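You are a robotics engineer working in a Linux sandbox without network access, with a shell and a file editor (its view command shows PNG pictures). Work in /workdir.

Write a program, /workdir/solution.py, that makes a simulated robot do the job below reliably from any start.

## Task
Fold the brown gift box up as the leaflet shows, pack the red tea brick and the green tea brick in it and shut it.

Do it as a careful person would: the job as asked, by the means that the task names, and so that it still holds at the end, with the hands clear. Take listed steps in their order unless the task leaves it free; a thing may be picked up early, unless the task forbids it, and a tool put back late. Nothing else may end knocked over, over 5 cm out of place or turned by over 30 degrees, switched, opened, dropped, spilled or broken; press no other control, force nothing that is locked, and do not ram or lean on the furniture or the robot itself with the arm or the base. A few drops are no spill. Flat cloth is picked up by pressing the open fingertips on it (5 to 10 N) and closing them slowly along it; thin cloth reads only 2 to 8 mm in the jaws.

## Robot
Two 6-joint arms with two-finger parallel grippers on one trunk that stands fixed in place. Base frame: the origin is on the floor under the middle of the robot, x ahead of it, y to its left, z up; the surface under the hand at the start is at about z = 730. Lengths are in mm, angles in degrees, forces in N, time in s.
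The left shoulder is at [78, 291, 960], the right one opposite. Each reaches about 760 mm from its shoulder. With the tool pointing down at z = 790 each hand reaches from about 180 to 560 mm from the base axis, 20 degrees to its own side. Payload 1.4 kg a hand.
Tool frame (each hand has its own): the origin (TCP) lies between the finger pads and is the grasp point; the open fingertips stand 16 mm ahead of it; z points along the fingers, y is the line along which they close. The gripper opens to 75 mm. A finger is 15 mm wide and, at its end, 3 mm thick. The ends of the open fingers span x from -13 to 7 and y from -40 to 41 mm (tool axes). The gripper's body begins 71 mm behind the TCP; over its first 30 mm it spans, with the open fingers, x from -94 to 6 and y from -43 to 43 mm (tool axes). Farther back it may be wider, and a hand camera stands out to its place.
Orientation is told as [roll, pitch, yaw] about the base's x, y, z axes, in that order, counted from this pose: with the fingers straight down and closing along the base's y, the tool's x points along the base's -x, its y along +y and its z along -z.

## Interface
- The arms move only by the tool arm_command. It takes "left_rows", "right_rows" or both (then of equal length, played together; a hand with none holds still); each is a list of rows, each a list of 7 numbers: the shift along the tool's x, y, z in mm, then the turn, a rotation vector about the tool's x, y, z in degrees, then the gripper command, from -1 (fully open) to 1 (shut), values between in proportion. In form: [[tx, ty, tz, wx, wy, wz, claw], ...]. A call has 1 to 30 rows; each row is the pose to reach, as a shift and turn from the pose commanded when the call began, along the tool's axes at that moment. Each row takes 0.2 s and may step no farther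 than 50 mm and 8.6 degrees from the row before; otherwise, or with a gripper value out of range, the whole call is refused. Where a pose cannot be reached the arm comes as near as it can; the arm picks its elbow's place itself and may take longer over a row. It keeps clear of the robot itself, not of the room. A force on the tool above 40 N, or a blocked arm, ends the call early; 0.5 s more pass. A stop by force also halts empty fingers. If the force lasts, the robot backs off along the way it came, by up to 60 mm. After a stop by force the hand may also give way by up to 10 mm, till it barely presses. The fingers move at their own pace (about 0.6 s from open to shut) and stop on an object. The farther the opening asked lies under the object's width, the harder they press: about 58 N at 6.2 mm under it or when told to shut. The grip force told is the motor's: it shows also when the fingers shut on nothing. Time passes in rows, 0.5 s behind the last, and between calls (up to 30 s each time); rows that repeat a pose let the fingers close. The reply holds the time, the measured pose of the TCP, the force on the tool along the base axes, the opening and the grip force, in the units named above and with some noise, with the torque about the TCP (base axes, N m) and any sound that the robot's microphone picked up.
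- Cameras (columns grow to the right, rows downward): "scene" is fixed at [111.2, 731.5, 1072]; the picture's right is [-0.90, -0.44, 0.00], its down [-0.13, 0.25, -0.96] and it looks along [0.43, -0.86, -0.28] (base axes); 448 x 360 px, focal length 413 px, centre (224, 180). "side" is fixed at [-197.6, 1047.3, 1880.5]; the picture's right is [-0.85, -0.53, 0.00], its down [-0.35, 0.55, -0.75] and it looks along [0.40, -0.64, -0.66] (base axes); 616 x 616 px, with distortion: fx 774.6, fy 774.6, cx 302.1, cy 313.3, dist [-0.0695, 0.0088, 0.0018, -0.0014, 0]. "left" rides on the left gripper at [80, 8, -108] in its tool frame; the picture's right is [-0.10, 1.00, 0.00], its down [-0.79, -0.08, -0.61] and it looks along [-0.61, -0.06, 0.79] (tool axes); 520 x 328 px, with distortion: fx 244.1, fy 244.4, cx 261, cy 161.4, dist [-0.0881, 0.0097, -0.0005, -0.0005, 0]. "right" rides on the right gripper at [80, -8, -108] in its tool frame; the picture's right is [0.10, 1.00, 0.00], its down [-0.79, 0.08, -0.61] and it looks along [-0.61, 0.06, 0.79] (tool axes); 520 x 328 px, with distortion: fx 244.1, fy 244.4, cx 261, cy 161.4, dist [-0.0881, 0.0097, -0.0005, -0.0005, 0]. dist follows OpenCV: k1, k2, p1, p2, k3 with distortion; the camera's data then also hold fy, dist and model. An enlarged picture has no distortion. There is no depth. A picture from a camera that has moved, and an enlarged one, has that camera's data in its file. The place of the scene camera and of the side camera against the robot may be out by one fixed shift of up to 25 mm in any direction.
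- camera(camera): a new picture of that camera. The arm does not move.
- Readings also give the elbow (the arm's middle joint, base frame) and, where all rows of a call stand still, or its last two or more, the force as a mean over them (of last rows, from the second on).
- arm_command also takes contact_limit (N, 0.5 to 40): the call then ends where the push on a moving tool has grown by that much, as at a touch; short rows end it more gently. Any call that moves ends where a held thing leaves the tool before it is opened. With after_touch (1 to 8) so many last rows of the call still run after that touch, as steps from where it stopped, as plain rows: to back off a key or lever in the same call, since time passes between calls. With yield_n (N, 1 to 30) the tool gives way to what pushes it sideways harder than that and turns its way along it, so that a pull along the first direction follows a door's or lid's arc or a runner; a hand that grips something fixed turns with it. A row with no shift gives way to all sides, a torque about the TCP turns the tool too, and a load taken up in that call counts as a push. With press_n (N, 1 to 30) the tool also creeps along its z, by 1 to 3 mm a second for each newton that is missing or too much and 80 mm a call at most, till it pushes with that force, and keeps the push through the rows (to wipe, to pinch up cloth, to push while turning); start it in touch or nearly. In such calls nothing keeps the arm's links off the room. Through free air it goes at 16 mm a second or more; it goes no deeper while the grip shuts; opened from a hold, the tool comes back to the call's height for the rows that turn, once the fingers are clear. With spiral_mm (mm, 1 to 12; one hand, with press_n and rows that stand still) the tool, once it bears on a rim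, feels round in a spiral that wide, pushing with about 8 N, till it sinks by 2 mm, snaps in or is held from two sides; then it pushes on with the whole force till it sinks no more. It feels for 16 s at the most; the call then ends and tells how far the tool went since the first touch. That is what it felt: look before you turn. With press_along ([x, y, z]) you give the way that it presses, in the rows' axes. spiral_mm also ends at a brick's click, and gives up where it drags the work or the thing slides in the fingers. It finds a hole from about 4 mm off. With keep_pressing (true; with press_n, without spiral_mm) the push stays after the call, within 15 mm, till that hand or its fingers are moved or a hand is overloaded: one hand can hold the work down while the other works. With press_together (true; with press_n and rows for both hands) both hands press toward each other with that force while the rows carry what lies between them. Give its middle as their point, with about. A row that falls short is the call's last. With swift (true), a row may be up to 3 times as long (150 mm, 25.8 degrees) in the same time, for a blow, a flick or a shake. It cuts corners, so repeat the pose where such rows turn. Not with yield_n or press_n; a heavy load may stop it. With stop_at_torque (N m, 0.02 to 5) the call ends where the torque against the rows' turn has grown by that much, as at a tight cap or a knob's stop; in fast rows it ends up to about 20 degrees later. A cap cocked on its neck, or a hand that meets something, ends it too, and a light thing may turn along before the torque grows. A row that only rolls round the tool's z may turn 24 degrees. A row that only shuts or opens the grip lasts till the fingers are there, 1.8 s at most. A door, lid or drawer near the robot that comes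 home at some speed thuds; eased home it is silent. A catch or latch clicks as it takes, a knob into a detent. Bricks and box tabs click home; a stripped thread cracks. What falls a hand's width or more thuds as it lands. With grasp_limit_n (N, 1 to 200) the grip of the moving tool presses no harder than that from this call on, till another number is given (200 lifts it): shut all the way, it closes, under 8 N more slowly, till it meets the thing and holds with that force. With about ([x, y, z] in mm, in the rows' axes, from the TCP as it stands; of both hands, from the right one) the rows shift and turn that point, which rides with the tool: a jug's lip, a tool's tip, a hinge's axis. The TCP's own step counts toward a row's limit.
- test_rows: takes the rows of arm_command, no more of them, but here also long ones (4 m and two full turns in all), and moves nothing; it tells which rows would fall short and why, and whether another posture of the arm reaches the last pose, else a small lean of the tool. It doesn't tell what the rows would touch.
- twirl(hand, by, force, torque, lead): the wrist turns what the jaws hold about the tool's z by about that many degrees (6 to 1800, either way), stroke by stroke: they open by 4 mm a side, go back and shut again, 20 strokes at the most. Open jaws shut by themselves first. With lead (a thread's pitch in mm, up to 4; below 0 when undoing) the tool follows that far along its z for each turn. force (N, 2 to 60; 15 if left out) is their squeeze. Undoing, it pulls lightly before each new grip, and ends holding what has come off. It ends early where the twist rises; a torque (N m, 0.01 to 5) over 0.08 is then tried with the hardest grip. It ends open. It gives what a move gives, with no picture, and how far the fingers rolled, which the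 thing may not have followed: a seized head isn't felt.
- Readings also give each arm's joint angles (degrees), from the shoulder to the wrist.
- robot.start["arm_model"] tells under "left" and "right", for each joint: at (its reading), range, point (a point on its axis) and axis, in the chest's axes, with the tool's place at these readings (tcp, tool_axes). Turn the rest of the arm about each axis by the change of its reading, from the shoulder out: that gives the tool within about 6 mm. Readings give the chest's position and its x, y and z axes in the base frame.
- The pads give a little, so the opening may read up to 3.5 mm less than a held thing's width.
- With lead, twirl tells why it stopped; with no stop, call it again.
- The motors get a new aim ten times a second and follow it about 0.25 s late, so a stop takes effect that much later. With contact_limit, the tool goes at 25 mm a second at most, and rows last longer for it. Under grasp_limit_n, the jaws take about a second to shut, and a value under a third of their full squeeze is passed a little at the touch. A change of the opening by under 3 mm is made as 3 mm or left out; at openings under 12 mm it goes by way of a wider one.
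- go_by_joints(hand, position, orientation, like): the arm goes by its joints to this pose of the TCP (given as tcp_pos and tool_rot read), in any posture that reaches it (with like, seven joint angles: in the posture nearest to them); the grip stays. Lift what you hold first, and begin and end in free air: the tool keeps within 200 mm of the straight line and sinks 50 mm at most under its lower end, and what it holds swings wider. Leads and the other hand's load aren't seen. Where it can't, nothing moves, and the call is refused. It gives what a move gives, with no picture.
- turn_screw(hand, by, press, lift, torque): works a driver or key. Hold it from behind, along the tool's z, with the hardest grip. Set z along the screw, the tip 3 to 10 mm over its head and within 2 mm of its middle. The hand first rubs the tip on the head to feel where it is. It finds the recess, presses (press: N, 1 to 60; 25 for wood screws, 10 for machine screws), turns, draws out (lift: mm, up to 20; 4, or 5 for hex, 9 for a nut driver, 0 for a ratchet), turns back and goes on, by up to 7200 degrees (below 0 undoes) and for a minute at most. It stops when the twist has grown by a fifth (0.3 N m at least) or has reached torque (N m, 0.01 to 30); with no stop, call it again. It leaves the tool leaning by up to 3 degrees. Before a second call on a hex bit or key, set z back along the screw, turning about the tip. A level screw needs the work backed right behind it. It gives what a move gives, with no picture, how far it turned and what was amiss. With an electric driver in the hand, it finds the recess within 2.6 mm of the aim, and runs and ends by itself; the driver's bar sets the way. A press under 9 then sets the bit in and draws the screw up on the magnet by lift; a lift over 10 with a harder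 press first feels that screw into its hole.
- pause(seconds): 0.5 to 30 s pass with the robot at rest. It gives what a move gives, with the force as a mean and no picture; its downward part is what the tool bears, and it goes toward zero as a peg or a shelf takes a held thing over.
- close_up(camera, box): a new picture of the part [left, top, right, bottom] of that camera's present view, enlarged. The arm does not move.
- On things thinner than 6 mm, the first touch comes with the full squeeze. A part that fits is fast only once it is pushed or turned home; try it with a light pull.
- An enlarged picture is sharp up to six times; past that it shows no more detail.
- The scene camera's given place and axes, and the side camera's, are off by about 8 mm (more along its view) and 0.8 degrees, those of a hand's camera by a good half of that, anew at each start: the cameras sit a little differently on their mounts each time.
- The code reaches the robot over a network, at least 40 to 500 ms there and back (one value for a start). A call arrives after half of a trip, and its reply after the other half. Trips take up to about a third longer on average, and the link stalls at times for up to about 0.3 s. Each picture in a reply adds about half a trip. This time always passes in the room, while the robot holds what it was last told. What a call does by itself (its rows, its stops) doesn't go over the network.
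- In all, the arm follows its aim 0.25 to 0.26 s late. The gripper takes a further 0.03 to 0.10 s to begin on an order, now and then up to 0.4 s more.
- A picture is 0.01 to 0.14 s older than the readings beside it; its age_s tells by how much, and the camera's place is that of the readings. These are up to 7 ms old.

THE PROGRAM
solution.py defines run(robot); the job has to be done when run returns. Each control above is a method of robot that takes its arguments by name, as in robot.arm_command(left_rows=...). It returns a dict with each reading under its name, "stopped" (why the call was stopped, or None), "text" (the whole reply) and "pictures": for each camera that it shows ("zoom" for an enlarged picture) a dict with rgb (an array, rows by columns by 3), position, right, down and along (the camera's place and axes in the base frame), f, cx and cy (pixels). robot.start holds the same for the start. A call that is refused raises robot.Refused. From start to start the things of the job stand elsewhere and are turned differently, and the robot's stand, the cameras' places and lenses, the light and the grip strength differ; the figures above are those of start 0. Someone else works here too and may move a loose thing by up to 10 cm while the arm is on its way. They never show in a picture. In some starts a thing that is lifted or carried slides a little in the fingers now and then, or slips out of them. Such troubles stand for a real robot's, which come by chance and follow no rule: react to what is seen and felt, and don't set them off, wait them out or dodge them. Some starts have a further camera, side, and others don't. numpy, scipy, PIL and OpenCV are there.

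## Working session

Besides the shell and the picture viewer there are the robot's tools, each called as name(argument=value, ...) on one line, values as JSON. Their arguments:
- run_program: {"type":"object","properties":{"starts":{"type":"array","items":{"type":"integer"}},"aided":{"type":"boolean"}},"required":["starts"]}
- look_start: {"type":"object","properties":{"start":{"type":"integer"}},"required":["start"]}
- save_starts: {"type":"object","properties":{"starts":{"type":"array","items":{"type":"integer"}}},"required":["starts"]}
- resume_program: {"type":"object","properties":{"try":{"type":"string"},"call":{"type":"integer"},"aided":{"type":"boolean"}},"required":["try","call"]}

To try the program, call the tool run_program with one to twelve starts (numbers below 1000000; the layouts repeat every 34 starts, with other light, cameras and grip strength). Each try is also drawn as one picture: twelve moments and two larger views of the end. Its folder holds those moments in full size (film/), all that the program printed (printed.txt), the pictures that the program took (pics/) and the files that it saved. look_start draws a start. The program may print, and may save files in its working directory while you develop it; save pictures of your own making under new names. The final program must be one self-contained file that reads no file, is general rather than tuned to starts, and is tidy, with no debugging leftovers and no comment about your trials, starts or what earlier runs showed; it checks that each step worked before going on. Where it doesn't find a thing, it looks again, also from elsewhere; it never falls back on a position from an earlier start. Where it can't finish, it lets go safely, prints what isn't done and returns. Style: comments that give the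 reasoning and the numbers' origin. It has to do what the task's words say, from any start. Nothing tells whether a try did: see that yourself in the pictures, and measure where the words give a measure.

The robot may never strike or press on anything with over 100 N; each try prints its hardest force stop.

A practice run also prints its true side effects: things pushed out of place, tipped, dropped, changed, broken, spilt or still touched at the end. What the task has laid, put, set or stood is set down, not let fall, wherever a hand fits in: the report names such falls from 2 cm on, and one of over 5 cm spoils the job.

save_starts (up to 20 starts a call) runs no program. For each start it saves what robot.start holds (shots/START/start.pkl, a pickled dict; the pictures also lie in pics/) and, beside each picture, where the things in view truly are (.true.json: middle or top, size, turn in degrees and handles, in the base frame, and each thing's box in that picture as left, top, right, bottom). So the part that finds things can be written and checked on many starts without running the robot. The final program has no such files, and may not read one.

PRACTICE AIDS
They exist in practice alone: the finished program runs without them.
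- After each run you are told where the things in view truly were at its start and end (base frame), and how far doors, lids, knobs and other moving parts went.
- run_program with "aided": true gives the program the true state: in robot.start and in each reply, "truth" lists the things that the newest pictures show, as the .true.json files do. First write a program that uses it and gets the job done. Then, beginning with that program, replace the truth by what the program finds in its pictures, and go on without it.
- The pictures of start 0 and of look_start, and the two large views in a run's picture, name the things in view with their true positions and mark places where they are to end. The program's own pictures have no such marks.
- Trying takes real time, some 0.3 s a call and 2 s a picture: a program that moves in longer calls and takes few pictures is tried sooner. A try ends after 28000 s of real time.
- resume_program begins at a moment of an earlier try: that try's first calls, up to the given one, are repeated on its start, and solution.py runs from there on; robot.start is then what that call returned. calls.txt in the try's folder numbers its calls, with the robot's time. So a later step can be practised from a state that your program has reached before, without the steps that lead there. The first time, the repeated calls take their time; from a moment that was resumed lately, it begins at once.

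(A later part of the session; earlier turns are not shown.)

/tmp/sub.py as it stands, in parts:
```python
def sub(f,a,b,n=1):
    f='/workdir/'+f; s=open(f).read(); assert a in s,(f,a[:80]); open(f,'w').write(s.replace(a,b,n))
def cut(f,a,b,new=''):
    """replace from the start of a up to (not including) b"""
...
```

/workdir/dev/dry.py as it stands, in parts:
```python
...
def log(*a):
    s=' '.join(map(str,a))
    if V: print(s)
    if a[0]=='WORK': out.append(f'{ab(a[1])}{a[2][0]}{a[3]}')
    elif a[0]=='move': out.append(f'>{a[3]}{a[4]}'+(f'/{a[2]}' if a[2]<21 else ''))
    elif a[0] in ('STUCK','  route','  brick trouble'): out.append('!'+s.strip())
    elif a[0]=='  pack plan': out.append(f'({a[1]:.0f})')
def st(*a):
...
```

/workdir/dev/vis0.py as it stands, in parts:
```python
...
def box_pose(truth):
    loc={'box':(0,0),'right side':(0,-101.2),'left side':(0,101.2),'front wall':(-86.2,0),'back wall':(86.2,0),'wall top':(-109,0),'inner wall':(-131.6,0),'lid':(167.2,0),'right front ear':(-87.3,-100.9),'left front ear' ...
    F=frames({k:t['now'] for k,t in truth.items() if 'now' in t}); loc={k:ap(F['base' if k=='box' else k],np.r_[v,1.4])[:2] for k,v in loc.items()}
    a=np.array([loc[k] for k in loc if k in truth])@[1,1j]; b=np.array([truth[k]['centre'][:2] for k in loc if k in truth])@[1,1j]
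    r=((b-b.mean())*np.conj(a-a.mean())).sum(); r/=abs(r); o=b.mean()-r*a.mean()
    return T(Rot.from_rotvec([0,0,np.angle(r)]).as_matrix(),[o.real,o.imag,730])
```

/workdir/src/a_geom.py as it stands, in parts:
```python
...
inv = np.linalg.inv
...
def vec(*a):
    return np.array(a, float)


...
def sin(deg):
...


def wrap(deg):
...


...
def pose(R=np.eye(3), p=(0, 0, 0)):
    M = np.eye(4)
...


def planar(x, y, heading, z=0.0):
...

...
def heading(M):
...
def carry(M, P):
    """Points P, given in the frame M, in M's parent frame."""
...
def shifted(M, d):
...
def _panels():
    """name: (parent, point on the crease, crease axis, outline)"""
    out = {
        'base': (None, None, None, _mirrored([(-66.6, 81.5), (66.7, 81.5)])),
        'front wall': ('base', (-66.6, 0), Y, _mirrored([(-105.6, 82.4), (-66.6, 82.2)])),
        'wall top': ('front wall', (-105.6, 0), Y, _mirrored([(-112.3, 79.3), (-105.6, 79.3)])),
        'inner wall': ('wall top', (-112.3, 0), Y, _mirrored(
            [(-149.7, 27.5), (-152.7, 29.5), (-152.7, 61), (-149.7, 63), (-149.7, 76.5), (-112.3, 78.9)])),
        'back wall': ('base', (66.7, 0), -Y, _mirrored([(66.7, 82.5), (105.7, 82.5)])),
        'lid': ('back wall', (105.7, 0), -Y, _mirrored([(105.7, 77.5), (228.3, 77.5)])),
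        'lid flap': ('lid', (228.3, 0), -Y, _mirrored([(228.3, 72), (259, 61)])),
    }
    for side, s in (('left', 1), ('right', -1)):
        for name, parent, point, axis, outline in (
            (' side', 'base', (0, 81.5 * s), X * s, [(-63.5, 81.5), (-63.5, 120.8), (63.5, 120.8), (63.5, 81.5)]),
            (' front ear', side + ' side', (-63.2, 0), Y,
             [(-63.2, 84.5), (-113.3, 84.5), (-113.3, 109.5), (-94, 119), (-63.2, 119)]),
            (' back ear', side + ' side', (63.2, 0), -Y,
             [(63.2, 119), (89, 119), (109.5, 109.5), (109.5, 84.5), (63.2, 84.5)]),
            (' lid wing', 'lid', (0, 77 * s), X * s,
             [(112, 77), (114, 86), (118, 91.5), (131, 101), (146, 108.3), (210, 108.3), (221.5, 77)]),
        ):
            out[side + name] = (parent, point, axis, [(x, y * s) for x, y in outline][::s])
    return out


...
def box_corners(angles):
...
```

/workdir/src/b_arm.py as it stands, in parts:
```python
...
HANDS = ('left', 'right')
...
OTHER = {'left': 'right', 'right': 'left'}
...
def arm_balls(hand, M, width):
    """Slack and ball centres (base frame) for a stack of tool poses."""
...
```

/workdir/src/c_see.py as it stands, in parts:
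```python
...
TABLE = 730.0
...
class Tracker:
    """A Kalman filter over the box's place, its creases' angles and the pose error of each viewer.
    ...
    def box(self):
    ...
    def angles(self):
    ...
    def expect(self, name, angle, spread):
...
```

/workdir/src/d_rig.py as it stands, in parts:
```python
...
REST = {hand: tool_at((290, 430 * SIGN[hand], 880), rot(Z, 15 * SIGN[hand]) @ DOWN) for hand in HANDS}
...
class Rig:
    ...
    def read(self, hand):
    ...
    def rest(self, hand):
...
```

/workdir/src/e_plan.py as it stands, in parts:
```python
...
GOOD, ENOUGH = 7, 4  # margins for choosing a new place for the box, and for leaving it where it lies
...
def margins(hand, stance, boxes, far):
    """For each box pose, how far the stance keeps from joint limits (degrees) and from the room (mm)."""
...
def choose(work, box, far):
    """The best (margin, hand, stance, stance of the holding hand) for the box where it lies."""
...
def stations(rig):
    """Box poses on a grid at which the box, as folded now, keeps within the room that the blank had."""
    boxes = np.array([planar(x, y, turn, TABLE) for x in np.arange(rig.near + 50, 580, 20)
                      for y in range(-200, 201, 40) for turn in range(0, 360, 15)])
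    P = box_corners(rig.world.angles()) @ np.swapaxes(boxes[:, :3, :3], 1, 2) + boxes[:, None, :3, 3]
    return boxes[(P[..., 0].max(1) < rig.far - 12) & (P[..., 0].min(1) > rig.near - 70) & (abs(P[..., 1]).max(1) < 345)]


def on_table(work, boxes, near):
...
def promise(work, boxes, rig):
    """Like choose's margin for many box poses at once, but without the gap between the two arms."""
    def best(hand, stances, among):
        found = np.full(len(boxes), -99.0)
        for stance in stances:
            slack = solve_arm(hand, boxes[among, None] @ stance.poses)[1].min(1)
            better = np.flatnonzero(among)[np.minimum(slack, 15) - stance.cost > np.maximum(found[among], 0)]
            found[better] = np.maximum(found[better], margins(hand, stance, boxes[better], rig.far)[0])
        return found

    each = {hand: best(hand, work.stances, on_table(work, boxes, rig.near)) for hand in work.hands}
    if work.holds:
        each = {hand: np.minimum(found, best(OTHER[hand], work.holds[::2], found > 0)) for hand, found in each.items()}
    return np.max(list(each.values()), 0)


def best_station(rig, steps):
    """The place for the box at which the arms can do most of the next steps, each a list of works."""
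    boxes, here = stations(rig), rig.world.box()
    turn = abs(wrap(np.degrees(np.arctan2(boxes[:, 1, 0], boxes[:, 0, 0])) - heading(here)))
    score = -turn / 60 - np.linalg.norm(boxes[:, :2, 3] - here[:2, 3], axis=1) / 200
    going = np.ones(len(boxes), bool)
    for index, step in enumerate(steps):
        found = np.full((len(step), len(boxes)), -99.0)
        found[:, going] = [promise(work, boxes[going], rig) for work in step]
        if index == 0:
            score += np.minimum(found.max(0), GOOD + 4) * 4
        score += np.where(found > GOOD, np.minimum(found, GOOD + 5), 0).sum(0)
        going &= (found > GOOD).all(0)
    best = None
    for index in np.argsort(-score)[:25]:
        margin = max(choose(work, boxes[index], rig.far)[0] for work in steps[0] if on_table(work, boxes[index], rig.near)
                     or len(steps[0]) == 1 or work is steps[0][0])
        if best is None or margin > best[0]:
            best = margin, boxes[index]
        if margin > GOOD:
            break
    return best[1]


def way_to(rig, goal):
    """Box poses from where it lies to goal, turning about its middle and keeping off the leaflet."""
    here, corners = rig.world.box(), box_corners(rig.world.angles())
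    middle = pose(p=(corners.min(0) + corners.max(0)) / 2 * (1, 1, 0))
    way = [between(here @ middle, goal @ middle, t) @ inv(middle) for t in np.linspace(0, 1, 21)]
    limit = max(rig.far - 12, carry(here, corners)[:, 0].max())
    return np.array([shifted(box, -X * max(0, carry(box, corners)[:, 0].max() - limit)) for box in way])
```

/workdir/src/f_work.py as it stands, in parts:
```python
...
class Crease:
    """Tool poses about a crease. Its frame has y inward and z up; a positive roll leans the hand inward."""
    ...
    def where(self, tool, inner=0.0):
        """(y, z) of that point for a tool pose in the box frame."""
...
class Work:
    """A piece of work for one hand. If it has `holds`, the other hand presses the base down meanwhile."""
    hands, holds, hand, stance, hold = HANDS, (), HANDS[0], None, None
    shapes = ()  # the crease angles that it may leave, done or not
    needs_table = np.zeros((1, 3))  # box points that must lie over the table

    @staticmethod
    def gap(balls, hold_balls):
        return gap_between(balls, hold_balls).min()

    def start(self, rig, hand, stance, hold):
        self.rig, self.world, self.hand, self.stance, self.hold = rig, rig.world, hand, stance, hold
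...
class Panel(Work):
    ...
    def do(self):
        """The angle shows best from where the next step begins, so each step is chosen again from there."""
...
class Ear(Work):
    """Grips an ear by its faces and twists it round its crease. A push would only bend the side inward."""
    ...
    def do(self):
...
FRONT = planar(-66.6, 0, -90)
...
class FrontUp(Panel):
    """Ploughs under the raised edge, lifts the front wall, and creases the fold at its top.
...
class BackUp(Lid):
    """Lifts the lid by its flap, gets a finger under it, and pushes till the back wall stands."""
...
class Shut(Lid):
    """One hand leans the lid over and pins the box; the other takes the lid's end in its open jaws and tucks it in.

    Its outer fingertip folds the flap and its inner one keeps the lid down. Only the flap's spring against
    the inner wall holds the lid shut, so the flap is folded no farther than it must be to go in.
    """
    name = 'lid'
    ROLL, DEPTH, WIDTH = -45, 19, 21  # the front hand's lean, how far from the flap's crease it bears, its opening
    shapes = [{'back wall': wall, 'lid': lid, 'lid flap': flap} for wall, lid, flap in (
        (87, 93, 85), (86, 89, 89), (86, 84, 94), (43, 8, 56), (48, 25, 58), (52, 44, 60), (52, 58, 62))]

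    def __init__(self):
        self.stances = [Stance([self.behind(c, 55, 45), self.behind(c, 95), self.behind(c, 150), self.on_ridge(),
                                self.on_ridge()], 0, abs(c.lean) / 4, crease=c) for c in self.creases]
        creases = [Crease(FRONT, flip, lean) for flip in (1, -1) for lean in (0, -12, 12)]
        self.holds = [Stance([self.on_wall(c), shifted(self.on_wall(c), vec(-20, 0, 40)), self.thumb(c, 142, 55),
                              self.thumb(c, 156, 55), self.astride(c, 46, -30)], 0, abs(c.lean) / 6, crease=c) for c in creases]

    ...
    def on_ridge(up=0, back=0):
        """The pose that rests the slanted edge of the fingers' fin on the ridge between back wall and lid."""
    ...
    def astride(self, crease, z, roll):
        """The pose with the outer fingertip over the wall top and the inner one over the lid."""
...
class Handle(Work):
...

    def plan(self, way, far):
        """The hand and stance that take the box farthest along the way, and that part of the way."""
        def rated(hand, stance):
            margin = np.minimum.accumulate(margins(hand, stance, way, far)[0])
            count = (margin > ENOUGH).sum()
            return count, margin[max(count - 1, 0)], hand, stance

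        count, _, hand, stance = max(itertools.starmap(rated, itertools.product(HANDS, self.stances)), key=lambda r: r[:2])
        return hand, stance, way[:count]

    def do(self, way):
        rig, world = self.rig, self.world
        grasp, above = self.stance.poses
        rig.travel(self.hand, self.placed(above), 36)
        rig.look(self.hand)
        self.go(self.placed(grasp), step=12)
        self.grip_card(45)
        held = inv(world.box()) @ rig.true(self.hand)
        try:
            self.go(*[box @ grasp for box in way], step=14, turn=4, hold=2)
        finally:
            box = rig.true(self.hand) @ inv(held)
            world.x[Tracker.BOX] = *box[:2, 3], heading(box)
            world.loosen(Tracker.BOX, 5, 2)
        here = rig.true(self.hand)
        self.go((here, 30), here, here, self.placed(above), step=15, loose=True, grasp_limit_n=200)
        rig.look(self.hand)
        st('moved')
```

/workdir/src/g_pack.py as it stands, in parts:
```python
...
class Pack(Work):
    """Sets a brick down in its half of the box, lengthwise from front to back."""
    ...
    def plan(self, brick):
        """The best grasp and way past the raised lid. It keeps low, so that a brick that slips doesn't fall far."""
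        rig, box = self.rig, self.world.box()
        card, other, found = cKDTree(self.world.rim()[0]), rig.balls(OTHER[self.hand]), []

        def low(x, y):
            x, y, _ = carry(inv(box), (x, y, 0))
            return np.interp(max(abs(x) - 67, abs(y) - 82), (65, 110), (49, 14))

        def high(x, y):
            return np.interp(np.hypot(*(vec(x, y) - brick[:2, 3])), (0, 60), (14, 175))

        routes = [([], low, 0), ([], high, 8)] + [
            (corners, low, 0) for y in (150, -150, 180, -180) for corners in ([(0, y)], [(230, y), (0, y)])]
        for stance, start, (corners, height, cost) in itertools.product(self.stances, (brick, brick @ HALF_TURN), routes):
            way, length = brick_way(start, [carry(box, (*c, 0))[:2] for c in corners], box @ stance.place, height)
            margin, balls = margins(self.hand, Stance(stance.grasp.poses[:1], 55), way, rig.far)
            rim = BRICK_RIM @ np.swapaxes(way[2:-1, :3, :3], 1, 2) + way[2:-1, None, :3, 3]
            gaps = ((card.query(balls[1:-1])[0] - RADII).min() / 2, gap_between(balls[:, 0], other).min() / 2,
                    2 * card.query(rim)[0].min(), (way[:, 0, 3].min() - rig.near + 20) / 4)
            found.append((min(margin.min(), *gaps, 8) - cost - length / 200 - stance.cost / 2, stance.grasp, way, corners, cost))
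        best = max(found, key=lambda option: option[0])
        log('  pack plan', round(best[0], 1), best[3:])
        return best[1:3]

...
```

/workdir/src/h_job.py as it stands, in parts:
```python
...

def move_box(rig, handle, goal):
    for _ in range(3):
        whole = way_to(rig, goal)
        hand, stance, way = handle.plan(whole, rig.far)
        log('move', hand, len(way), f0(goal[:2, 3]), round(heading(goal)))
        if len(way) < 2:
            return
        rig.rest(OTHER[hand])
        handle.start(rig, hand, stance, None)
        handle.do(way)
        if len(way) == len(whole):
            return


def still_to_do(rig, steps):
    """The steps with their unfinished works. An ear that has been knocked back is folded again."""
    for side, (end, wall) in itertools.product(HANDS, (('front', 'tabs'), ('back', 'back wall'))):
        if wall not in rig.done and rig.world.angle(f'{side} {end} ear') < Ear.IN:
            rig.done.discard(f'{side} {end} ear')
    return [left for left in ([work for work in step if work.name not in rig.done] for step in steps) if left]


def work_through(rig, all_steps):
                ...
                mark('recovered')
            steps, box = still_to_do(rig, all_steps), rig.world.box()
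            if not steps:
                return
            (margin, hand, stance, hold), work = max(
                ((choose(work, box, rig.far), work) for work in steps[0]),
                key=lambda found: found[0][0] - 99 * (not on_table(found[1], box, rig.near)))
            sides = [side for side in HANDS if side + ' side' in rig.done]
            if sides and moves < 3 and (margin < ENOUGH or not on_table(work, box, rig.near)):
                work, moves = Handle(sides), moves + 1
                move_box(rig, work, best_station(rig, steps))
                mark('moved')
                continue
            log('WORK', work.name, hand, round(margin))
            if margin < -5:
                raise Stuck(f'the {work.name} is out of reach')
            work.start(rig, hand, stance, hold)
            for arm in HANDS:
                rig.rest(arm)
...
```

```bash
cd /workdir; cat > /tmp/ed.py <<'E'
exec(open('/workdir/dev/sub.py').read())
sub('src/e_plan.py','''for x in np.arange(rig.near + 50, 580, 20)
                      for y in range(-200, 201, 40)''','''for x in np.arange(max(rig.near + 60, 310), 525, 20)
                      for y in range(-160, 161, 40)''')
sub('src/e_plan.py','''def best_station(rig, steps):
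    """The place for the box at which the arms can do most of the next steps, each a list of works."""
    boxes, here = stations(rig), rig.world.box()
''','''def best_station(rig, steps, handle):
    """The place for the box at which the arms can do most of the next steps, each a list of works."""
    boxes, here = stations(rig), rig.world.box()
    boxes = boxes[promise(handle, boxes, rig) > GOOD]
''')
cut('src/e_plan.py','def way_to(rig, goal):',None,'') if False else None
s=open('/workdir/src/e_plan.py').read()
s=s[:s.index('def way_to(rig, goal):')]+'''def ways_to(rig, goal):
    """Rows of box poses from where it lies to goal, turning about its middle and keeping off the leaflet.

    The first is the straight one; the others swing out toward the robot's middle, or turn the long way round.
    """
    here, corners = rig.world.box(), box_corners(rig.world.angles())
    middle = pose(p=(corners.min(0) + corners.max(0)) / 2 * (1, 1, 0))
    limit = max(rig.far - 12, carry(here, corners)[:, 0].max())
    start, end, turn = (here @ middle)[:2, 3], (goal @ middle)[:2, 3], wrap(heading(goal) - heading(here))
    for turn, swing in itertools.product((turn, turn - np.copysign(360, turn))[:1 + (abs(turn) > 100)], (0, 1)):
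        out = swing * (vec(410, 0) - (start + end) / 2)
        way = [planar(*(start + t * (end - start) + np.sin(np.pi * t) * out), heading(here) + t * turn, TABLE) @ inv(middle)
               for t in np.linspace(0, 1, 21)]
        yield np.array([shifted(box, -X * max(0, carry(box, corners)[:, 0].max() - limit)) for box in way])
'''
open('/workdir/src/e_plan.py','w').write(s)
cut('src/f_work.py','    def plan(self, way, far):','    def do(self, way):','''    def legs(self, way, far):
        """Splits the way into parts (hand, stance, box poses), each as long as one grip can take the box."""
        grips = list(itertools.product(HANDS, self.stances))
        margin, found, at = np.array([margins(*grip, way, far)[0] for grip in grips]), [], 0
        while at < len(way) - 1:
            least = np.minimum.accumulate(margin[:, at:], axis=1)
            counts = (least > ENOUGH).sum(1)
            best = max(range(len(grips)), key=lambda i: (counts[i], least[i, max(counts[i] - 1, 0)]))
            if counts[best] < 2:
                break
            found.append((*grips[best], way[at:at + counts[best]]))
            at += counts[best] - 1
        return len(way) - 1 - at, found

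''')
cut('src/h_job.py','def move_box(','def still_to_do','''def move_box(rig, handle, goal):
    for _ in range(4):
        left, legs = min((handle.legs(way, rig.far) for way in ways_to(rig, goal)), key=lambda plan: (plan[0], len(plan[1])))
        if not legs:
            return
        hand, stance, way = legs[0]
        log('move', hand, len(way), f0(goal[:2, 3]), round(heading(goal)))
        rig.rest(OTHER[hand])
        handle.start(rig, hand, stance, None)
        handle.do(way)
        if len(legs) == 1:
            return


''')
sub('src/h_job.py','best_station(rig, steps))','best_station(rig, steps, work))')
E
python3 /tmp/ed.py; cat dev/sub.py; (python3 dev/dry.py $(seq 0 2 33) > /tmp/d0.txt 2>&1 &); python3 dev/dry.py $(seq 1 2 33) > /tmp/d1.txt 2>&1; sleep 5; cat /tmp/d0.txt /tmp/d1.txt | sort -n | sed 's/RWTRBLl15 RWTGBLr15 //' | cut -c1-330
```

```text
def sub(f,a,b,n=1):
    f='/workdir/'+f; s=open(f).read(); assert a in s,(f,a[:80]); open(f,'w').write(s.replace(a,b,n))
def cut(f,a,b,new=''):
    """replace from the start of a up to (not including) b"""
    f='/workdir/'+f; s=open(f).read(); i=s.index(a); j=s.index(b,i+1) if b else len(s); open(f,'w').write(s[:i]+new+s[j:])
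0 [387 59 -1] n233 f657 LSl15 >[410 160]-120 RSl8 RFEl15 LFEl10 IWl15 FWl10 Tl12 RBEl12 >[470 0]105 LBEr12 LFl13 LLWl7 >[310 120]-45/12 >[310 120]-45 RLWl10 BWr5 RTBl13 (5) GTBr12 (-6) {s-3 g160 r23} >[370 120]-60 Lr12 {s-2 g10 r38} T1278 c420 cpu12
Stopped: right back ear: as the arm can: row 1 (slack 3 gap -27 short by 9 mm and 9 degrees). Not done: right back ear, left lid wing, right lid wing, lid flap, back wall, red tea brick, green tea brick, lid
1 [438 -6 16] n273 f714 RSr12 >[413 -160]120 LSr8 LFEr15 RFEr10 IWr15 FWr10 Tr12 LBEr12 >[473 0]-105 RBEl12 LFr13 RLWr9 >[353 80]60 LLWl8 BWl10 RTBl15 (-3) GTBr13 (4) Ll9 {s8 g12 r19} T1261 c413 cpu7
2 [390 7 -18] n224 f665 LSl15 >[410 160]-120 RSl8 RFEl15 LFEl10 IWl15 FWl10 Tl12 RBEl12 >[470 0]105 LBEr12 LFl13 LLWl7 >[310 120]-45/12 >[310 120]-45 RLWl10 BWr5 RTBl13 (5) GTBr12 (-6) {s-3 g160 r23} >[370 120]-60 Lr12 {s-2 g10 r38} T1282 c421 cpu12
3 [438 7 0] n285 f707 LSl10 RSr10 >[405 40]75 RFEr13 >[405 40]105 LFEr12 IWr12 FWr12 Tr14 {s15 g21 r78} LBEr12 >[485 40]-105 RBEl12 LFr11 RLWr8 >[345 80]60 LLWl9 BWl11 RTBl15 (-3) GTBr13 (4) Ll6 {s10 g12 r13} T1267 c418 cpu8
4 [446 37 1] n292 f716 LSl12 >[432 80]-60 RSl10 LFEl13 >[432 0]-105 RFEl15 IWl12 FWl12 Tl14 RBEl12 >[472 0]105/20 >[472 0]105 LBEr12 LFl13 LLWl9 >[352 -80]-60 RLWr8 BWr10 GTBr15 (-3) RTBl13 (4) Lr9 {s8 g12 r18} T1280 c421 cpu12
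5 [352 -46 -4] n195 f625 RSr14 LSl10 >[370 -40]-75 LFEl13 >[390 0]-105 RFEl15 IWl15 FWl12 Tl14 RBEl12 >[470 0]105/20 >[470 0]105 LBEr12 LFl13 LLWl7 >[310 120]-45/12 >[310 120]-45 RLWl10 BWr5 RTBl13 (5) GTBr12 (-6) {s-3 g160 r23} >[370 120]-60 Lr12 {s-2 g10 r38} T1311 c432 cpu12
6 [438 -6 7] n279 f713 RSr12 LSl5 >[379 0]75 RFEr13 >[399 0]105 LFEr15 IWr15 FWr12 Tr14 LBEr12 >[479 0]-105/20 >[479 0]-105 RBEl12 LFr12 RLWr8 >[339 80]60 LLWl10 BWl12 RTBl15 (-3) GTBr13 (4) >[339 80]75 Ll13 {s15 g14 r47} T1299 c428 cpu14
7 [398 127 -9] n238 f673 LSl15 RSl6 >[370 0]-75 LFEl13 >[390 0]-105 RFEl15 IWl15 FWl12 Tl14 RBEl12 >[470 0]105/20 >[470 0]105 LBEr12 LFl13 LLWl7 >[310 120]-45/12 >[310 120]-45 RLWl10 BWr5 RTBl13 (5) GTBr12 (-6) {s-3 g160 r23} >[370 120]-60 Lr12 {s-2 g10 r38} T1298 c429 cpu9
8 [395 29 9] n235 f670 LSl12 RSr12 >[390 40]75 RFEr13 >[390 0]105 LFEr15 IWr15 FWr12 Tr14 LBEr12 >[470 0]-105/20 >[470 0]-105 RBEl12 LFr13 RLWr7 >[310 -120]45/12 >[310 -120]45 LLWr10 BWl5 GTBr13 (5) RTBl12 (-6) {s-3 g160 r23} >[370 -120]60 Ll12 {s-2 g10 r38} T1306 c430 cpu14
9 [392 -39 39] n228 f642 RSr12 LSr4 >[370 0]75 RFEr13 >[390 0]105 LFEr15 IWr15 FWr12 Tr14 LBEr12 >[470 0]-105/20 >[470 0]-105 RBEl12 LFr13 RLWr7 >[310 -120]45/12 >[310 -120]45 LLWr10 BWl5 GTBr13 (5) RTBl12 (-6) {s-3 g160 r23} >[370 -120]60 Ll12 {s-2 g10 r38} T1309 c428 cpu9
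10 [351 97 -33] n184 f611 LSl15 >[410 160]-120 RSl8 RFEl15 LFEl10 IWl15 FWl10 Tl12 RBEl12 >[470 0]105 LBEr12 LFl13 LLWl7 >[350 -80]-60 RLWr9 BWr10 GTBr15 (-3) RTBl13 (4) Lr8 {s9 g12 r16} T1254 c412 cpu9
11 [438 -47 -2] n283 f709 RSr12 >[423 -80]60 LSr10 RFEr13 >[363 -80]90 LFEr12 IWr15 FWr12 Tr14 LBEr11 >[343 0]90 >[343 0]90 >[343 0]90 RBEl1 !right back ear as the arm can: row 3 (slack 6 gap -3 short by 9 mm and 9 degrees) !route right -38 !right back ear as the arm can: row 2 (slack 3 gap -27 short by 9 mm and 9 degrees) !rout
12 [451 1 13] n288 f727 RSr12 >[428 -80]60 LSr10 RFEr13 >[368 -80]90 LFEr12 IWr15 FWr12 Tr14 LBEr11 >[488 40]-105/17 >[488 40]-105 RBEl12 LFr10 RLWr9 >[348 80]60 LLWl8 BWl10 RTBl15 (-3) GTBr13 (4) Ll7 {s9 g12 r15} T1276 c422 cpu9
13 [447 -110 -30] n279 f712 RSr8 >[439 -80]60 LSr10 RFEr13 >[359 -80]90 LFEr12 IWr15 FWr12 Tr14 LBEr11 >[479 0]-105/17 >[479 0]-105 RBEl12 LFr12 RLWr8 >[339 80]60 LLWl10 BWl12 RTBl15 (-3) GTBr13 (4) >[339 80]75 Ll13 {s15 g14 r47} T1300 c429 cpu9
14 [387 -16 -9] n227 f662 LSl12 RSr10 >[370 0]-75 LFEl13 >[390 0]-105 RFEl15 IWl15 FWl12 Tl14 RBEl12 >[470 0]105/20 >[470 0]105 LBEr12 LFl13 LLWl7 >[310 120]-45/12 >[310 120]-45 RLWl10 BWr5 RTBl13 (5) GTBr12 (-6) {s-3 g160 r23} >[370 120]-60 Lr12 {s-2 g10 r38} T1306 c431 cpu15
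15 [494 40 21] n327 f768 RSr3 >[447 0]60 LSr9 RFEr9 >[427 0]105 LFEr15 IWr12 FWr13 Tr14 LBEr12 >[487 40]-105/20 >[487 40]-105 RBEl12 LFr10 RLWr8 >[487 80]105/14 >[487 80]105 LLWl8 BWl12 RTBl15 (-9) >[387 40]105 GTBr12 (4) Ll15 {s16 g12 r47} T1305 c430 cpu8
16 [402 -48 1] n248 f672 RSr15 >[410 -160]120 LSr8 LFEr15 RFEr10 IWr15 FWr10 Tr12 LBEr12 >[470 0]-105 RBEl12 LFr13 RLWr7 >[310 -120]45/12 >[310 -120]45 LLWr10 BWl5 GTBr13 (5) RTBl12 (-6) {s-3 g160 r23} >[370 -120]60 Ll12 {s-2 g10 r38} T1291 c422 cpu8
17 [390 -24 14] n226 f666 RSr15 >[410 -160]120 LSr8 LFEr15 RFEr10 IWr15 FWr10 Tr12 LBEr12 >[470 0]-105 RBEl12 LFr13 RLWr7 >[310 -120]45/12 >[310 -120]45 LLWr10 BWl5 GTBr13 (5) RTBl12 (-6) {s-3 g160 r23} >[370 -120]60 Ll12 {s-2 g10 r38} T1288 c421 cpu10
18 [388 52 5] n231 f661 LSl15 RSr10 >[390 40]75 RFEr13 >[390 0]105 LFEr15 IWr15 FWr12 Tr14 LBEr12 >[470 0]-105/20 >[470 0]-105 RBEl12 LFr13 RLWr7 >[310 -120]45/12 >[310 -120]45 LLWr10 BWl5 GTBr13 (5) RTBl12 (-6) {s-3 g160 r23} >[370 -120]60 Ll12 {s-2 g10 r38} T1305 c430 cpu11
19 [450 32 -136] n221 f621 RSr0 >[410 -160]120 LSr8 LFEr15 RFEr10 IWr15 FWr10 Tr12 LBEr12 >[470 0]-105 RBEl12 LFr13 RLWr7 >[310 -120]45/12 >[310 -120]45 LLWr10 BWl5 GTBr13 (5) RTBl12 (-6) {s-3 g160 r23} >[370 -120]60 Ll12 {s-2 g10 r38} T1281 c419 cpu8
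20 [396 31 4] n239 f669 LSl12 RSr10 >[390 40]75 RFEr13 >[390 0]105 LFEr15 IWr15 FWr12 Tr14 LBEr12 >[470 0]-105/20 >[470 0]-105 RBEl12 LFr13 RLWr7 >[310 -120]45/12 >[310 -120]45 LLWr10 BWl5 GTBr13 (5) RTBl12 (-6) {s-3 g160 r23} >[370 -120]60 Ll12 {s-2 g10 r38} T1307 c430 cpu9
21 [396 -9 3] n240 f668 RSr12 LSl10 >[370 0]75 RFEr13 >[390 0]105 LFEr15 IWr15 FWr12 Tr14 LBEr12 >[470 0]-105/20 >[470 0]-105 RBEl12 LFr13 RLWr7 >[310 -120]45/12 >[310 -120]45 LLWr10 BWl5 GTBr13 (5) RTBl12 (-6) {s-3 g160 r23} >[370 -120]60 Ll12 {s-2 g10 r38} T1308 c430 cpu12
22 [388 77 -36] n222 f643 LSl12 RSl5 >[370 0]-75 LFEl13 >[390 0]-105 RFEl15 IWl15 FWl12 Tl14 RBEl12 >[470 0]105/20 >[470 0]105 LBEr12 LFl13 LLWl7 >[310 120]-45/12 >[310 120]-45 RLWl10 BWr5 RTBl13 (5) GTBr12 (-6) {s-3 g160 r23} >[370 120]-60 Lr12 {s-2 g10 r38} T1297 c428 cpu9
23 [339 137 -19] n173 f614 LSl15 RSl8 >[370 0]-75 LFEl13 >[390 0]-105 RFEl15 IWl15 FWl12 Tl14 RBEl12 >[470 0]105/20 >[470 0]105 LBEr12 LFl13 LLWl7 >[350 -80]-60 RLWr9 BWr10 GTBr15 (-3) RTBl13 (4) Lr8 {s9 g12 r16} T1273 c421 cpu13
24 [443 62 -17] n277 f719 LSl15 >[437 80]-60 RSl10 LFEl13 >[357 80]-90 RFEl12 IWl15 FWl12 Tl14 RBEl11 >[477 0]105/17 >[477 0]105 LBEr12 LFl12 LLWl8 >[337 -80]-60 RLWr11 BWr12 GTBr15 (-3) RTBl13 (4) >[337 -80]-75 Lr13 {s16 g14 r45} T1297 c427 cpu10
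25 [396 117 -13] n233 f672 LSl15 RSl4 >[370 0]-75 LFEl13 >[390 0]-105 RFEl15 IWl15 FWl12 Tl14 RBEl12 >[470 0]105/20 >[470 0]105 LBEr12 LFl13 LLWl7 >[310 120]-45/12 >[310 120]-45 RLWl10 BWr5 RTBl13 (5) GTBr12 (-6) {s-3 g160 r23} >[370 120]-60 Lr12 {s-2 g10 r38} T1297 c428 cpu11
26 [340 -69 -5] n183 f613 RSr15 LSl5 >[370 -40]-75 LFEl13 >[390 0]-105 RFEl15 IWl15 FWl12 Tl14 RBEl12 >[470 0]105/20 >[470 0]105 LBEr12 LFl13 LLWl7 >[350 -80]-60 RLWr9 BWr10 GTBr15 (-3) RTBl13 (4) Lr8 {s9 g12 r16} T1286 c424 cpu8
27 [445 -12 -25] n277 f716 LSl12 >[437 80]-60 RSl10 LFEl13 >[357 80]-90 RFEl12 IWl15 FWl12 Tl14 RBEl11 >[477 0]105/17 >[477 0]105 LBEr12 LFl12 LLWl9 >[337 -80]-60 RLWr11 BWr12 GTBr15 (-3) RTBl13 (4) >[337 -80]-75 Lr13 {s16 g14 r45} T1298 c427 cpu8
28 [453 14 -14] n289 f729 LSl12 >[429 80]-60 RSl10 LFEl13 >[369 80]-90 RFEl12 IWl15 FWl12 Tl14 RBEl11 >[469 0]105/17 >[469 0]105 LBEr12 LFl13 LLWl7 >[349 -80]-60 RLWr8 BWr10 GTBr15 (-3) RTBl13 (4) Lr8 {s9 g12 r16} T1279 c421 cpu7
29 [392 52 1] n238 f662 LSl15 RSr6 >[390 40]75 RFEr13 >[390 0]105 LFEr15 IWr15 FWr12 Tr14 LBEr12 >[470 0]-105/20 >[470 0]-105 RBEl12 LFr13 RLWr7 >[310 -120]45/12 >[310 -120]45 LLWr10 BWl5 GTBr13 (5) RTBl12 (-6) {s-3 g160 r23} >[370 -120]60 Ll12 {s-2 g10 r38} T1305 c430 cpu11
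31 [449 122 -1] n295 f719 LSl15 >[435 80]-60 RSl10 LFEl13 >[435 0]-105 RFEl15 IWl12 FWl12 Tl14 RBEl12 >[475 0]105/12 >[475 0]105 LBEr12 LFl12 LLWl9 >[355 -80]-60 RLWr8 BWr10 GTBr15 (-3) RTBl13 (4) Lr10 {s8 g12 r20} T1290 c423 cpu9
33 [444 53 -17] n278 f720 LSl15 >[438 80]-60 RSl10 LFEl13 >[358 80]-90 RFEl12 IWl15 FWl12 Tl14 RBEl11 >[478 0]105/17 >[478 0]105 LBEr12 LFl12 LLWl8 >[338 -80]-60 RLWr11 BWr12 GTBr15 (-3) RTBl13 (4) >[338 -80]-75 Lr13 {s16 g14 r46} T1294 c427 cpu8
```

```bash
cd /workdir; cat > /tmp/ed.py <<'E'
exec(open('/workdir/dev/sub.py').read())
sub('src/e_plan.py','np.arange(max(rig.near + 60, 310), 525, 20)','range(320, 521, 10)')
sub('src/e_plan.py','''(P[..., 0].max(1) < rig.far - 12) & (P[..., 0].min(1) > rig.near - 70) & (abs(P[..., 1]).max(1) < 345)]''',
 '''(P[..., 0].max(1) < rig.far - 12) & (P[..., 0].min(1) > rig.near - 70) & (boxes[:, 0, 3] > rig.near + 50)
                 & (abs(P[..., 1]).max(1) < 345)]''')
cut('src/e_plan.py','def best_station(','def ways_to','''def best_station(rig, steps, handle):
    """The place for the box at which the arms can do most of the next steps, each a list of works."""
    boxes, here = stations(rig), rig.world.box()
    boxes = boxes[promise(handle, boxes, rig) > ENOUGH + 1]
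    turn = abs(wrap(np.degrees(np.arctan2(boxes[:, 1, 0], boxes[:, 0, 0])) - heading(here)))
    effort = turn / 60 + np.linalg.norm(boxes[:, :2, 3] - here[:2, 3], axis=1) / 200

    def scores(among, rate):
        score, going = -effort[among], np.ones(len(among), bool)
        for index, step in enumerate(steps):
            found = np.full((len(step), len(among)), -99.0)
            found[:, going] = [rate(work, boxes[among[going]]) for work in step]
            if index == 0:
                score += np.minimum(found.max(0), GOOD + 4) * 4
            score += np.where(found > GOOD, np.minimum(found, GOOD + 5), 0).sum(0)
            going &= (found > GOOD).all(0)
            if not going.any():
                break
        return score

    def in_full(work, boxes):
        return [choose(work, box, rig.far)[0] if on_table(work, box, rig.near) else -99 for box in boxes]

    likely = np.argsort(-scores(np.arange(len(boxes)), lambda work, boxes: promise(work, boxes, rig)))[:40]
    return boxes[likely[scores(likely, in_full).argmax()]]


''')
sub('src/g_pack.py',"grasp, way, corners, cost))","grasp, way, corners, cost, f0([margin.min(), *gaps])))")
E
python3 /tmp/ed.py; sed -i "s/elif a\[0\]=='  pack plan': out.append(f'({a\[1\]:.0f})')/elif a[0]=='  pack plan': out.append(f'({a[1]:.0f}{a[2] if a[1]<0 else \"\"})')/" dev/dry.py; (python3 dev/dry.py 0 10 15 30 > /tmp/d0.txt 2>&1 &); python3 dev/dry.py 1 11 19 32 > /tmp/d1.txt 2>&1; sleep 8; cat /tmp/d0.txt /tmp/d1.txt | sort -n | sed 's/RWTRBLl15 RWTGBLr15 //' | cut -c1-400
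```

```text
0 [387 59 -1] n233 f657 LSl15 >[410 160]-120 RSl8 RFEl15 LFEl10 IWl15 FWl10 Tl12 RBEl12 >[480 0]105 LBEr12 LFl12 LLWl8 >[340 -80]-60 RLWr10 BWr12 GTBr15 (-3([], 8, '[15 21 166 44 25]')) RTBl13 (4) Lr4 {s11 g12 r9} T1254 c412 cpu19
1 [438 -6 16] n273 f714 RSr12 >[410 -160]120 LSr8 LFEr15 RFEr10 IWr15 FWr10 Tr12 LBEr12 >[480 0]-105 RBEl12 LFr12 RLWr8 >[340 80]60 LLWl10 BWl12 RTBl15 (-3([], 8, '[15 21 166 44 15]')) GTBr13 (4) Ll4 {s11 g12 r9} T1263 c413 cpu20
10 [351 97 -33] n184 f611 LSl15 >[410 160]-120 RSl8 RFEl15 LFEl10 IWl15 FWl10 Tl12 RBEl12 >[480 0]105 LBEr12 LFl12 LLWl8 >[340 -80]-60 RLWr10 BWr12 GTBr15 (-3([], 8, '[15 21 166 44 37]')) RTBl13 (4) Lr4 {s11 g12 r9} T1254 c412 cpu21
11 [438 -47 -2] n283 f709 RSr12 >[440 -160]75 LSr7 RFEr13 LFEr11 IWr15 FWr12 Tr12 LBEr9 >[480 0]-105/17 >[480 0]-105 RBEl12 LFr12 RLWr8 >[340 80]60 LLWl10 BWl12 RTBl15 (-3([], 8, '[15 21 166 44 12]')) GTBr13 (4) Ll4 {s11 g12 r9} T1273 c417 cpu19
15 [494 40 21] n327 f768 RSr3 >[470 -40]60 LSr12 RFEr13 >[430 -40]105 LFEr15 IWr15 FWr13 Tr14 LBEr12 >[480 0]-105/11 >[480 0]-105 RBEl12 LFr12 RLWr8 >[480 40]105/12 >[480 40]105 LLWl9 BWl12 RTBl11 (-11([(230, 150), (0, 150)], 0, '[12 2 133 17 -8]')) >[420 0]105 GTBr12 (6) Ll15 {s15 g11 r74} T1300 c430 cpu29
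19 [450 32 -136] n221 f621 RSr0 >[410 -160]120 LSr8 LFEr15 RFEr10 IWr15 FWr10 Tr12 LBEr12 >[480 0]-105 RBEl12 LFr12 RLWr8 >[340 80]60 LLWl10 BWl12 RTBl15 (-3([], 8, '[15 21 166 44 28]')) GTBr13 (4) Ll4 {s11 g12 r9} T1257 c411 cpu21
30 [391 131 7] n232 f666 LSl15 >[410 160]-120 RSl8 RFEl15 LFEl10 IWl15 FWl10 Tl12 RBEl12 >[480 0]105 LBEr12 LFl12 LLWl8 >[340 -80]-60 RLWr10 BWr12 GTBr15 (-3([], 8, '[15 21 166 44 25]')) RTBl13 (4) Lr4 {s11 g12 r9} T1255 c412 cpu17
32 [503 -6 -176] n240 f670 LSr1 >[410 160]-120/13 >[410 160]-120 RSl8 RFEl15 LFEl10 IWl15 FWl10 Tl12 RBEl12 >[480 0]105 LBEr12 LFl12 LLWl8 >[340 -80]-60 RLWr10 BWr12 GTBr15 (-3([], 8, '[15 21 166 44 23]')) RTBl13 (4) Lr4 {s11 g12 r9} T1277 c418 cpu20
```

```bash
cd /workdir; grep -n "WORK\|shut\|leaning\|move " runs/046*/log.txt | cut -c1-200 | head; grep -h "WORK\|^move" runs/03[3-9]*/log.txt | cut -c1-100 | head -30; cat > /tmp/q.py <<'E'
import glob
exec(''.join(open(f).read() for f in sorted(glob.glob('/workdir/src/[a-h]_*.py'))))
w=Shut()
for y in (0,-40,-80,-120):
  print('y',y)
  for x in range(320,481,20):
    s=''
    for t in range(-135,-29,15):
        m,h,st_,ho=choose(w,planar(x,y,t,TABLE),720)
        s+=f' {t}:{m:3.0f}{h[0]}{st_.crease.flip:+d}{st_.crease.lean:+3d}/{ho.crease.flip:+d}{ho.crease.lean:+3d}' if m>3 else ' '*20
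    print(x,s)
E
python3 /tmp/q.py
```

```text
2:WORK lid right 15
6:leaning c531 t1327 l:F[-4 -0 14] w0.0 g43 r:F[1 -0 1] w0.0 g44 B[402 46]-90 BW=91 LID=56 LBE=90 [77.2 90.5] [-2.6 30.0]
28:shut c565 t1391 l:F[1 1 0] w21.0 g0 r:F[0 2 -1] w0.0 g45 B[404 54]-89
WORK tabs left 14
WORK right back ear left 12
move left 7 [484 -40] 105
moved c285 t710 l:F[0 1 -1] w30.0 g0 B[506 90]-139 RBE=34 BW=0
move left 12 [484 -40] 105
moved c293 t732 l:F[2 1 -1] w30.0 g0 B[541 12]158
move right 21 [484 -40] 105
moved c302 t755 r:F[0 0 -1] w30.0 g0 B[481 -32]105
WORK left back ear right 12
WORK lid flap left 11
WORK left lid wing left 6
move right 21 [304 -80] -45
moved c413 t1035 r:F[-1 0 -0] w30.0 g0 B[300 -65]-45
WORK right lid wing right 11
move left 21 [304 -40] -60
moved c465 t1160 l:F[1 0 -0] w30.0 g0 B[302 -33]-60
WORK back wall right 8
WORK red tea brick left 15
WORK green tea brick right 15
WORK lid right 12
move left 21 [384 0] -90
moved c473 t1179 l:F[-0 -1 0] w30.1 g0 B[387 9]-90
WORK right back ear left 11
WORK back wall right 12
WORK green tea brick right 15
WORK red tea brick left 5
move left 21 [444 160] -120
moved c547 t1361 l:F[-0 0 -1] w30.1 g0 B[458 169]-119
WORK lid right 15
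WORK green tea brick right 15
y 0
320                                          -105: 10r+1+20/-1 +0 -90: 15r+1 +0/-1 +0 -75: 12r+1 +0/-1-12                                                            
340                                          -105: 11r+1+10/-1 +0 -90: 15r+1 +0/-1 +0 -75: 13r+1 +0/-1-12 -60:  4r+1-10/+1-12                                        
360                      -120:  3r+1+20/-1 +0 -105: 12r+1+10/-1 +0 -90: 15r+1 +0/-1 +0 -75: 15r+1 +0/-1 +0 -60: 12r+1-10/-1-12                                        
380                      -120: 10r+1+20/-1 +0 -105: 15r+1 +0/-1 +0 -90: 15r+1 +0/-1 +0 -75: 15r+1 +0/-1 +0 -60: 12r+1-10/-1 +0                                        
400                      -120: 10r+1+20/-1+12 -105: 15r+1 +0/-1 +0 -90: 15r+1 +0/-1 +0 -75: 15r+1 +0/-1 +0 -60: 10r+1-20/-1 +0                                        
420                      -120: 12r+1+10/-1+12 -105: 15r+1 +0/-1 +0 -90: 15r+1 +0/-1 +0 -75: 13r+1 +0/-1 +0 -60: 10r+1-20/-1 +0                                        
440                      -120: 12r+1 +0/-1+12 -105: 15r+1 +0/-1 +0 -90: 15r+1 +0/-1 +0 -75: 12r+1-10/-1 +0 -60:  3r+1-20/-1 +0                                        
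460                                          -105: 13r+1 +0/-1+12 -90: 15r+1 +0/-1 +0 -75: 12r+1-10/-1 +0                                                            
480                                          -105: 13r+1 +0/-1+12 -90: 15r+1 +0/-1 +0 -75: 10r+1-20/-1 +0                                                            
y -40
320                                          -105: 10r+1+20/-1 +0 -90: 15r+1 +0/-1 +0 -75: 12r+1 +0/-1-12                                                            
340                                          -105: 11r+1+10/-1 +0 -90: 15r+1 +0/-1 +0 -75: 13r+1 +0/-1-12 -60:  4r+1-10/+1-12                                        
360                      -120:  3r+1+20/-1 +0 -105: 12r+1+10/-1 +0 -90: 15r+1 +0/-1 +0 -75: 15r+1 +0/-1 +0 -60: 12r+1-10/-1-12                                        
380                      -120: 10r+1+20/-1+12 -105: 15r+1 +0/-1 +0 -90: 15r+1 +0/-1 +0 -75: 15r+1 +0/-1 +0 -60: 10r+1-20/-1 +0                                        
400                      -120: 10r+1+20/-1+12 -105: 15r+1 +0/-1 +0 -90: 15r+1 +0/-1 +0 -75: 14r+1 +0/-1 +0 -60: 10r+1-20/-1 +0                                        
420                      -120: 12r+1+10/-1+12 -105: 15r+1 +0/-1 +0 -90: 15r+1 +0/-1 +0 -75: 12r+1-10/-1 +0 -60: 10r+1-20/-1 +0                                        
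440                      -120:  9r+1 +0/-1+12 -105: 15r+1 +0/-1 +0 -90: 15r+1 +0/-1 +0 -75: 12r+1-10/-1 +0                                                            
460                                          -105: 13r+1 +0/-1+12 -90: 15r+1 +0/-1 +0 -75: 12r+1-10/-1 +0                                                            
480                                          -105: 13r+1 +0/-1+12 -90: 15r+1 +0/-1 +0 -75: 10r+1-20/-1 +0                                                            
y -80
320                                          -105: 10r+1+20/-1 +0 -90: 15r+1 +0/-1 +0 -75: 12r+1 +0/-1-12                                                            
340                                          -105: 11r+1+10/-1 +0 -90: 15r+1 +0/-1 +0 -75: 13r+1 +0/-1-12 -60:  4r+1-10/+1-12                                        
360                      -120:  3r+1+20/-1 +0 -105: 12r+1+10/-1 +0 -90: 15r+1 +0/-1 +0 -75: 15r+1 +0/-1 +0 -60: 10r+1-20/-1-12                                        
380                      -120: 10r+1+20/-1+12 -105: 15r+1 +0/-1 +0 -90: 15r+1 +0/-1 +0 -75: 14r+1 +0/-1 +0 -60: 10r+1-20/-1 +0                                        
400                      -120: 10r+1+20/-1+12 -105: 15r+1 +0/-1 +0 -90: 15r+1 +0/-1 +0 -75: 12r+1-10/-1 +0 -60: 10r+1-20/+1 +0                                        
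420                      -120: 12r+1+10/-1+12 -105: 15r+1 +0/-1 +0 -90: 15r+1 +0/-1 +0 -75: 12r+1-10/-1 +0 -60:  7r+1-20/+1 +0                                        
440                      -120:  5r+1 +0/-1+12 -105: 13r+1 +0/-1+12 -90: 15r+1 +0/-1 +0 -75: 12r+1-10/-1 +0                                                            
460                                          -105: 13r+1 +0/-1+12 -90: 15r+1 +0/-1 +0 -75: 10r+1-20/-1 +0                                                            
480                                          -105: 13r+1 +0/-1+12 -90: 15r+1 +0/-1 +0 -75: 10r+1-20/-1 +0                                                            
y -120
320                                          -105: 10r+1+20/-1 +0 -90: 15r+1 +0/-1 +0 -75: 12r+1 +0/-1-12                                                            
340                                          -105: 11r+1+10/-1 +0 -90: 15r+1 +0/-1 +0 -75: 13r+1 +0/-1-12 -60:  5r+1-20/+1-12                                        
360                      -120:  3r+1+20/-1+12 -105: 12r+1+10/-1 +0 -90: 15r+1 +0/-1 +0 -75: 13r+1 +0/-1 +0 -60: 10r+1-20/+1-12                                        
380                      -120: 10r+1+20/-1+12 -105: 15r+1 +0/-1 +0 -90: 15r+1 +0/-1 +0 -75: 12r+1-10/-1 +0 -60: 10r+1-20/-1 +0                                        
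400                      -120: 10r+1+20/-1+12 -105: 15r+1 +0/-1 +0 -90: 15r+1 +0/-1 +0 -75: 12r+1-10/-1 +0 -60:  9r+1-20/+1 +0                                        
420                      -120:  9r+1+10/-1+12 -105: 13r+1 +0/-1+12 -90: 15r+1 +0/-1 +0 -75: 12r+1-10/-1 +0                                                            
440                                          -105: 13r+1 +0/-1+12 -90: 15r+1 +0/-1 +0 -75: 10r+1-10/-1 +0                                                            
460                                          -105: 13r+1 +0/-1+12 -90: 15r+1 +0/-1 +0 -75: 10r+1-20/-1 +0                                                            
480                                          -105:  8r+1 +0/-1+12 -90: 12r+1-10/-1+12 -75: 10r+1-20/-1 +0                                                            
```

```bash
cd /workdir; cat > /tmp/ed.py <<'E'
exec(open('/workdir/dev/sub.py').read())
sub('src/g_pack.py',"grasp, way, corners, cost, f0([margin.min(), *gaps])))","grasp, way, corners, cost))")
sub('src/g_pack.py','''(corners, low, 0) for y in (150, -150, 180, -180) for corners in ([(0, y)], [(230, y), (0, y)])]''',
'''(corners, low, 0) for y in (140, -140, 170, -170) for x in (0, 50) for corners in ([(x, y)], [(230, y), (x, y)])]''')
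sub('src/f_work.py','''self.on_ridge()], 0, abs(c.lean) / 4, crease=c) for c in self.creases]
        creases = [Crease(FRONT, flip, lean) for flip in (1, -1) for lean in (0, -12, 12)]
''','''self.on_ridge()], 0, crease=c) for c in self.creases if not c.lean]
        creases = [Crease(FRONT, flip, 0) for flip in (1, -1)]
''')
sub('src/f_work.py',"self.astride(c, 46, -30)], 0, abs(c.lean) / 6, crease=c)","self.astride(c, 46, -30)], 0, crease=c)")
sub('src/f_work.py',"""    name = 'lid'
""","""    name, least = 'lid', 11
""")
sub('src/f_work.py',"""    shapes = ()  # the crease""","""    least = ENOUGH  # with a smaller margin, the box is moved first
    shapes = ()  # the crease""")
sub('src/h_job.py',"margin < ENOUGH or","margin < work.least or")
sub('src/e_plan.py',"np.minimum(found.max(0), GOOD + 4) * 4","np.minimum(found.max(0), max(GOOD, step[0].least) + 4) * 4")
E
python3 /tmp/ed.py; (python3 dev/dry.py 0 15 > /tmp/d0.txt 2>&1 &); python3 dev/dry.py 11 4 > /tmp/d1.txt 2>&1; sleep 8; cat /tmp/d0.txt /tmp/d1.txt | sort -n | sed 's/RWTRBLl15 RWTGBLr15 //' | cut -c1-400
```

```text
0 [387 59 -1] n233 f657 LSl15 >[410 160]-120 RSl8 RFEl15 LFEl10 IWl15 FWl10 Tl12 RBEl12 >[480 0]105 LBEr12 LFl12 LLWl8 >[340 -80]-60 RLWr10 BWr12 GTBr15 (-3([], 8)) RTBl13 (4) >[350 -80]75 Ll15 {s23 g14 r31} T1271 c419 cpu22
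4 [446 37 1] n292 f716 LSl12 >[440 160]-75 RSl7 LFEl13 RFEl11 IWl15 FWl12 Tl12 RBEl9 >[480 0]105/17 >[480 0]105 LBEr12 LFl12 LLWl8 >[350 -80]-60 RLWr9 BWr10 GTBr15 (-3([], 8)) RTBl13 (4) >[350 -80]75 Ll15 {s23 g14 r31} T1286 c423 cpu17
11 [438 -47 -2] n283 f709 RSr12 >[440 -160]75 LSr7 RFEr13 LFEr11 IWr15 FWr12 Tr12 LBEr9 >[480 0]-105/17 >[480 0]-105 RBEl12 LFr12 RLWr8 >[340 80]60 LLWl10 BWl12 RTBl15 (-3([], 8)) GTBr13 (4) >[350 80]75 Ll15 {s14 g15 r29} T1286 c423 cpu14
```

```bash
cd /workdir; cat > /tmp/ed.py <<'E'
exec(open('/workdir/dev/sub.py').read())
sub('src/e_plan.py',"work.holds[::2], found > 0","work.holds[::1 + len(work.holds) // 40], found > 0")
E
python3 /tmp/ed.py; cat > /tmp/q.py <<'E'
import glob
src=''.join(open(f).read() for f in sorted(glob.glob('/workdir/src/[a-h]_*.py')))
src=src.replace("grasp, way, corners, cost))","grasp, way, corners, cost, f0([margin.min(), *gaps]), round(length), self.stances.index(stance)))").replace("        log('  pack plan'","        [print(round(f[0],1),f[3:]) for f in sorted(found,key=lambda f:-f[0])[:12]]\n        log('  pack plan'")
exec(src)
f0=lambda v:'['+' '.join('%.0f'%x for x in v)+']'
def log(*a): pass
class R: pass
rig=R(); rig.world=Tracker(); rig.world.x[:3]=340,-80,-60; rig.far=657; rig.near=233
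for n,a in {'left side':87,'right side':87,'front wall':89,'wall top':81,'inner wall':98,'back wall':43,'lid':8,'lid flap':56,'left lid wing':95,'right lid wing':95,'left front ear':90,'right front ear':90,'left back ear':85,'right back ear':85}.items(): rig.world.expect(n,a,1)
rig.balls=lambda h: arm_balls(h,REST[h],75)[1]
w=Pack('green'); w.start(rig,'right',None,None)
w.plan(planar(400,-440,-20,TABLE))
print(len(Ear('left','back').holds),len(FrontUp().holds),len(BackUp().holds))
E
python3 /tmp/q.py
```

```text
-3.0 ([], 8, '[15 21 166 44 25]', 353, 1)
-3.8 ([(50, -140)], 0, '[-1 3 177 17 8]', 409, 1)
-3.8 ([(230, -140), (50, -140)], 0, '[-1 6 177 17 8]', 410, 1)
-4.2 ([], 8, '[12 21 163 44 25]', 353, 2)
-7.6 ([(230, 170), (50, 170)], 0, '[-2 -4 174 17 25]', 707, 0)
-7.7 ([(230, -140), (50, -140)], 0, '[-4 -6 177 17 8]', 410, 0)
-7.8 ([(50, -140)], 0, '[-4 -6 177 17 8]', 409, 0)
-8.3 ([(230, 170), (0, 170)], 0, '[-1 -5 150 17 25]', 751, 0)
-8.9 ([(230, 140), (0, 140)], 0, '[8 -5 151 18 25]', 693, 0)
-9.4 ([], 8, '[0 21 169 44 25]', 353, 0)
-10.0 ([(230, 140), (50, 140)], 0, '[8 -6 163 19 25]', 650, 1)
-10.1 ([], 0, '[0 -8 177 4 25]', 353, 0)
84 90 58
```

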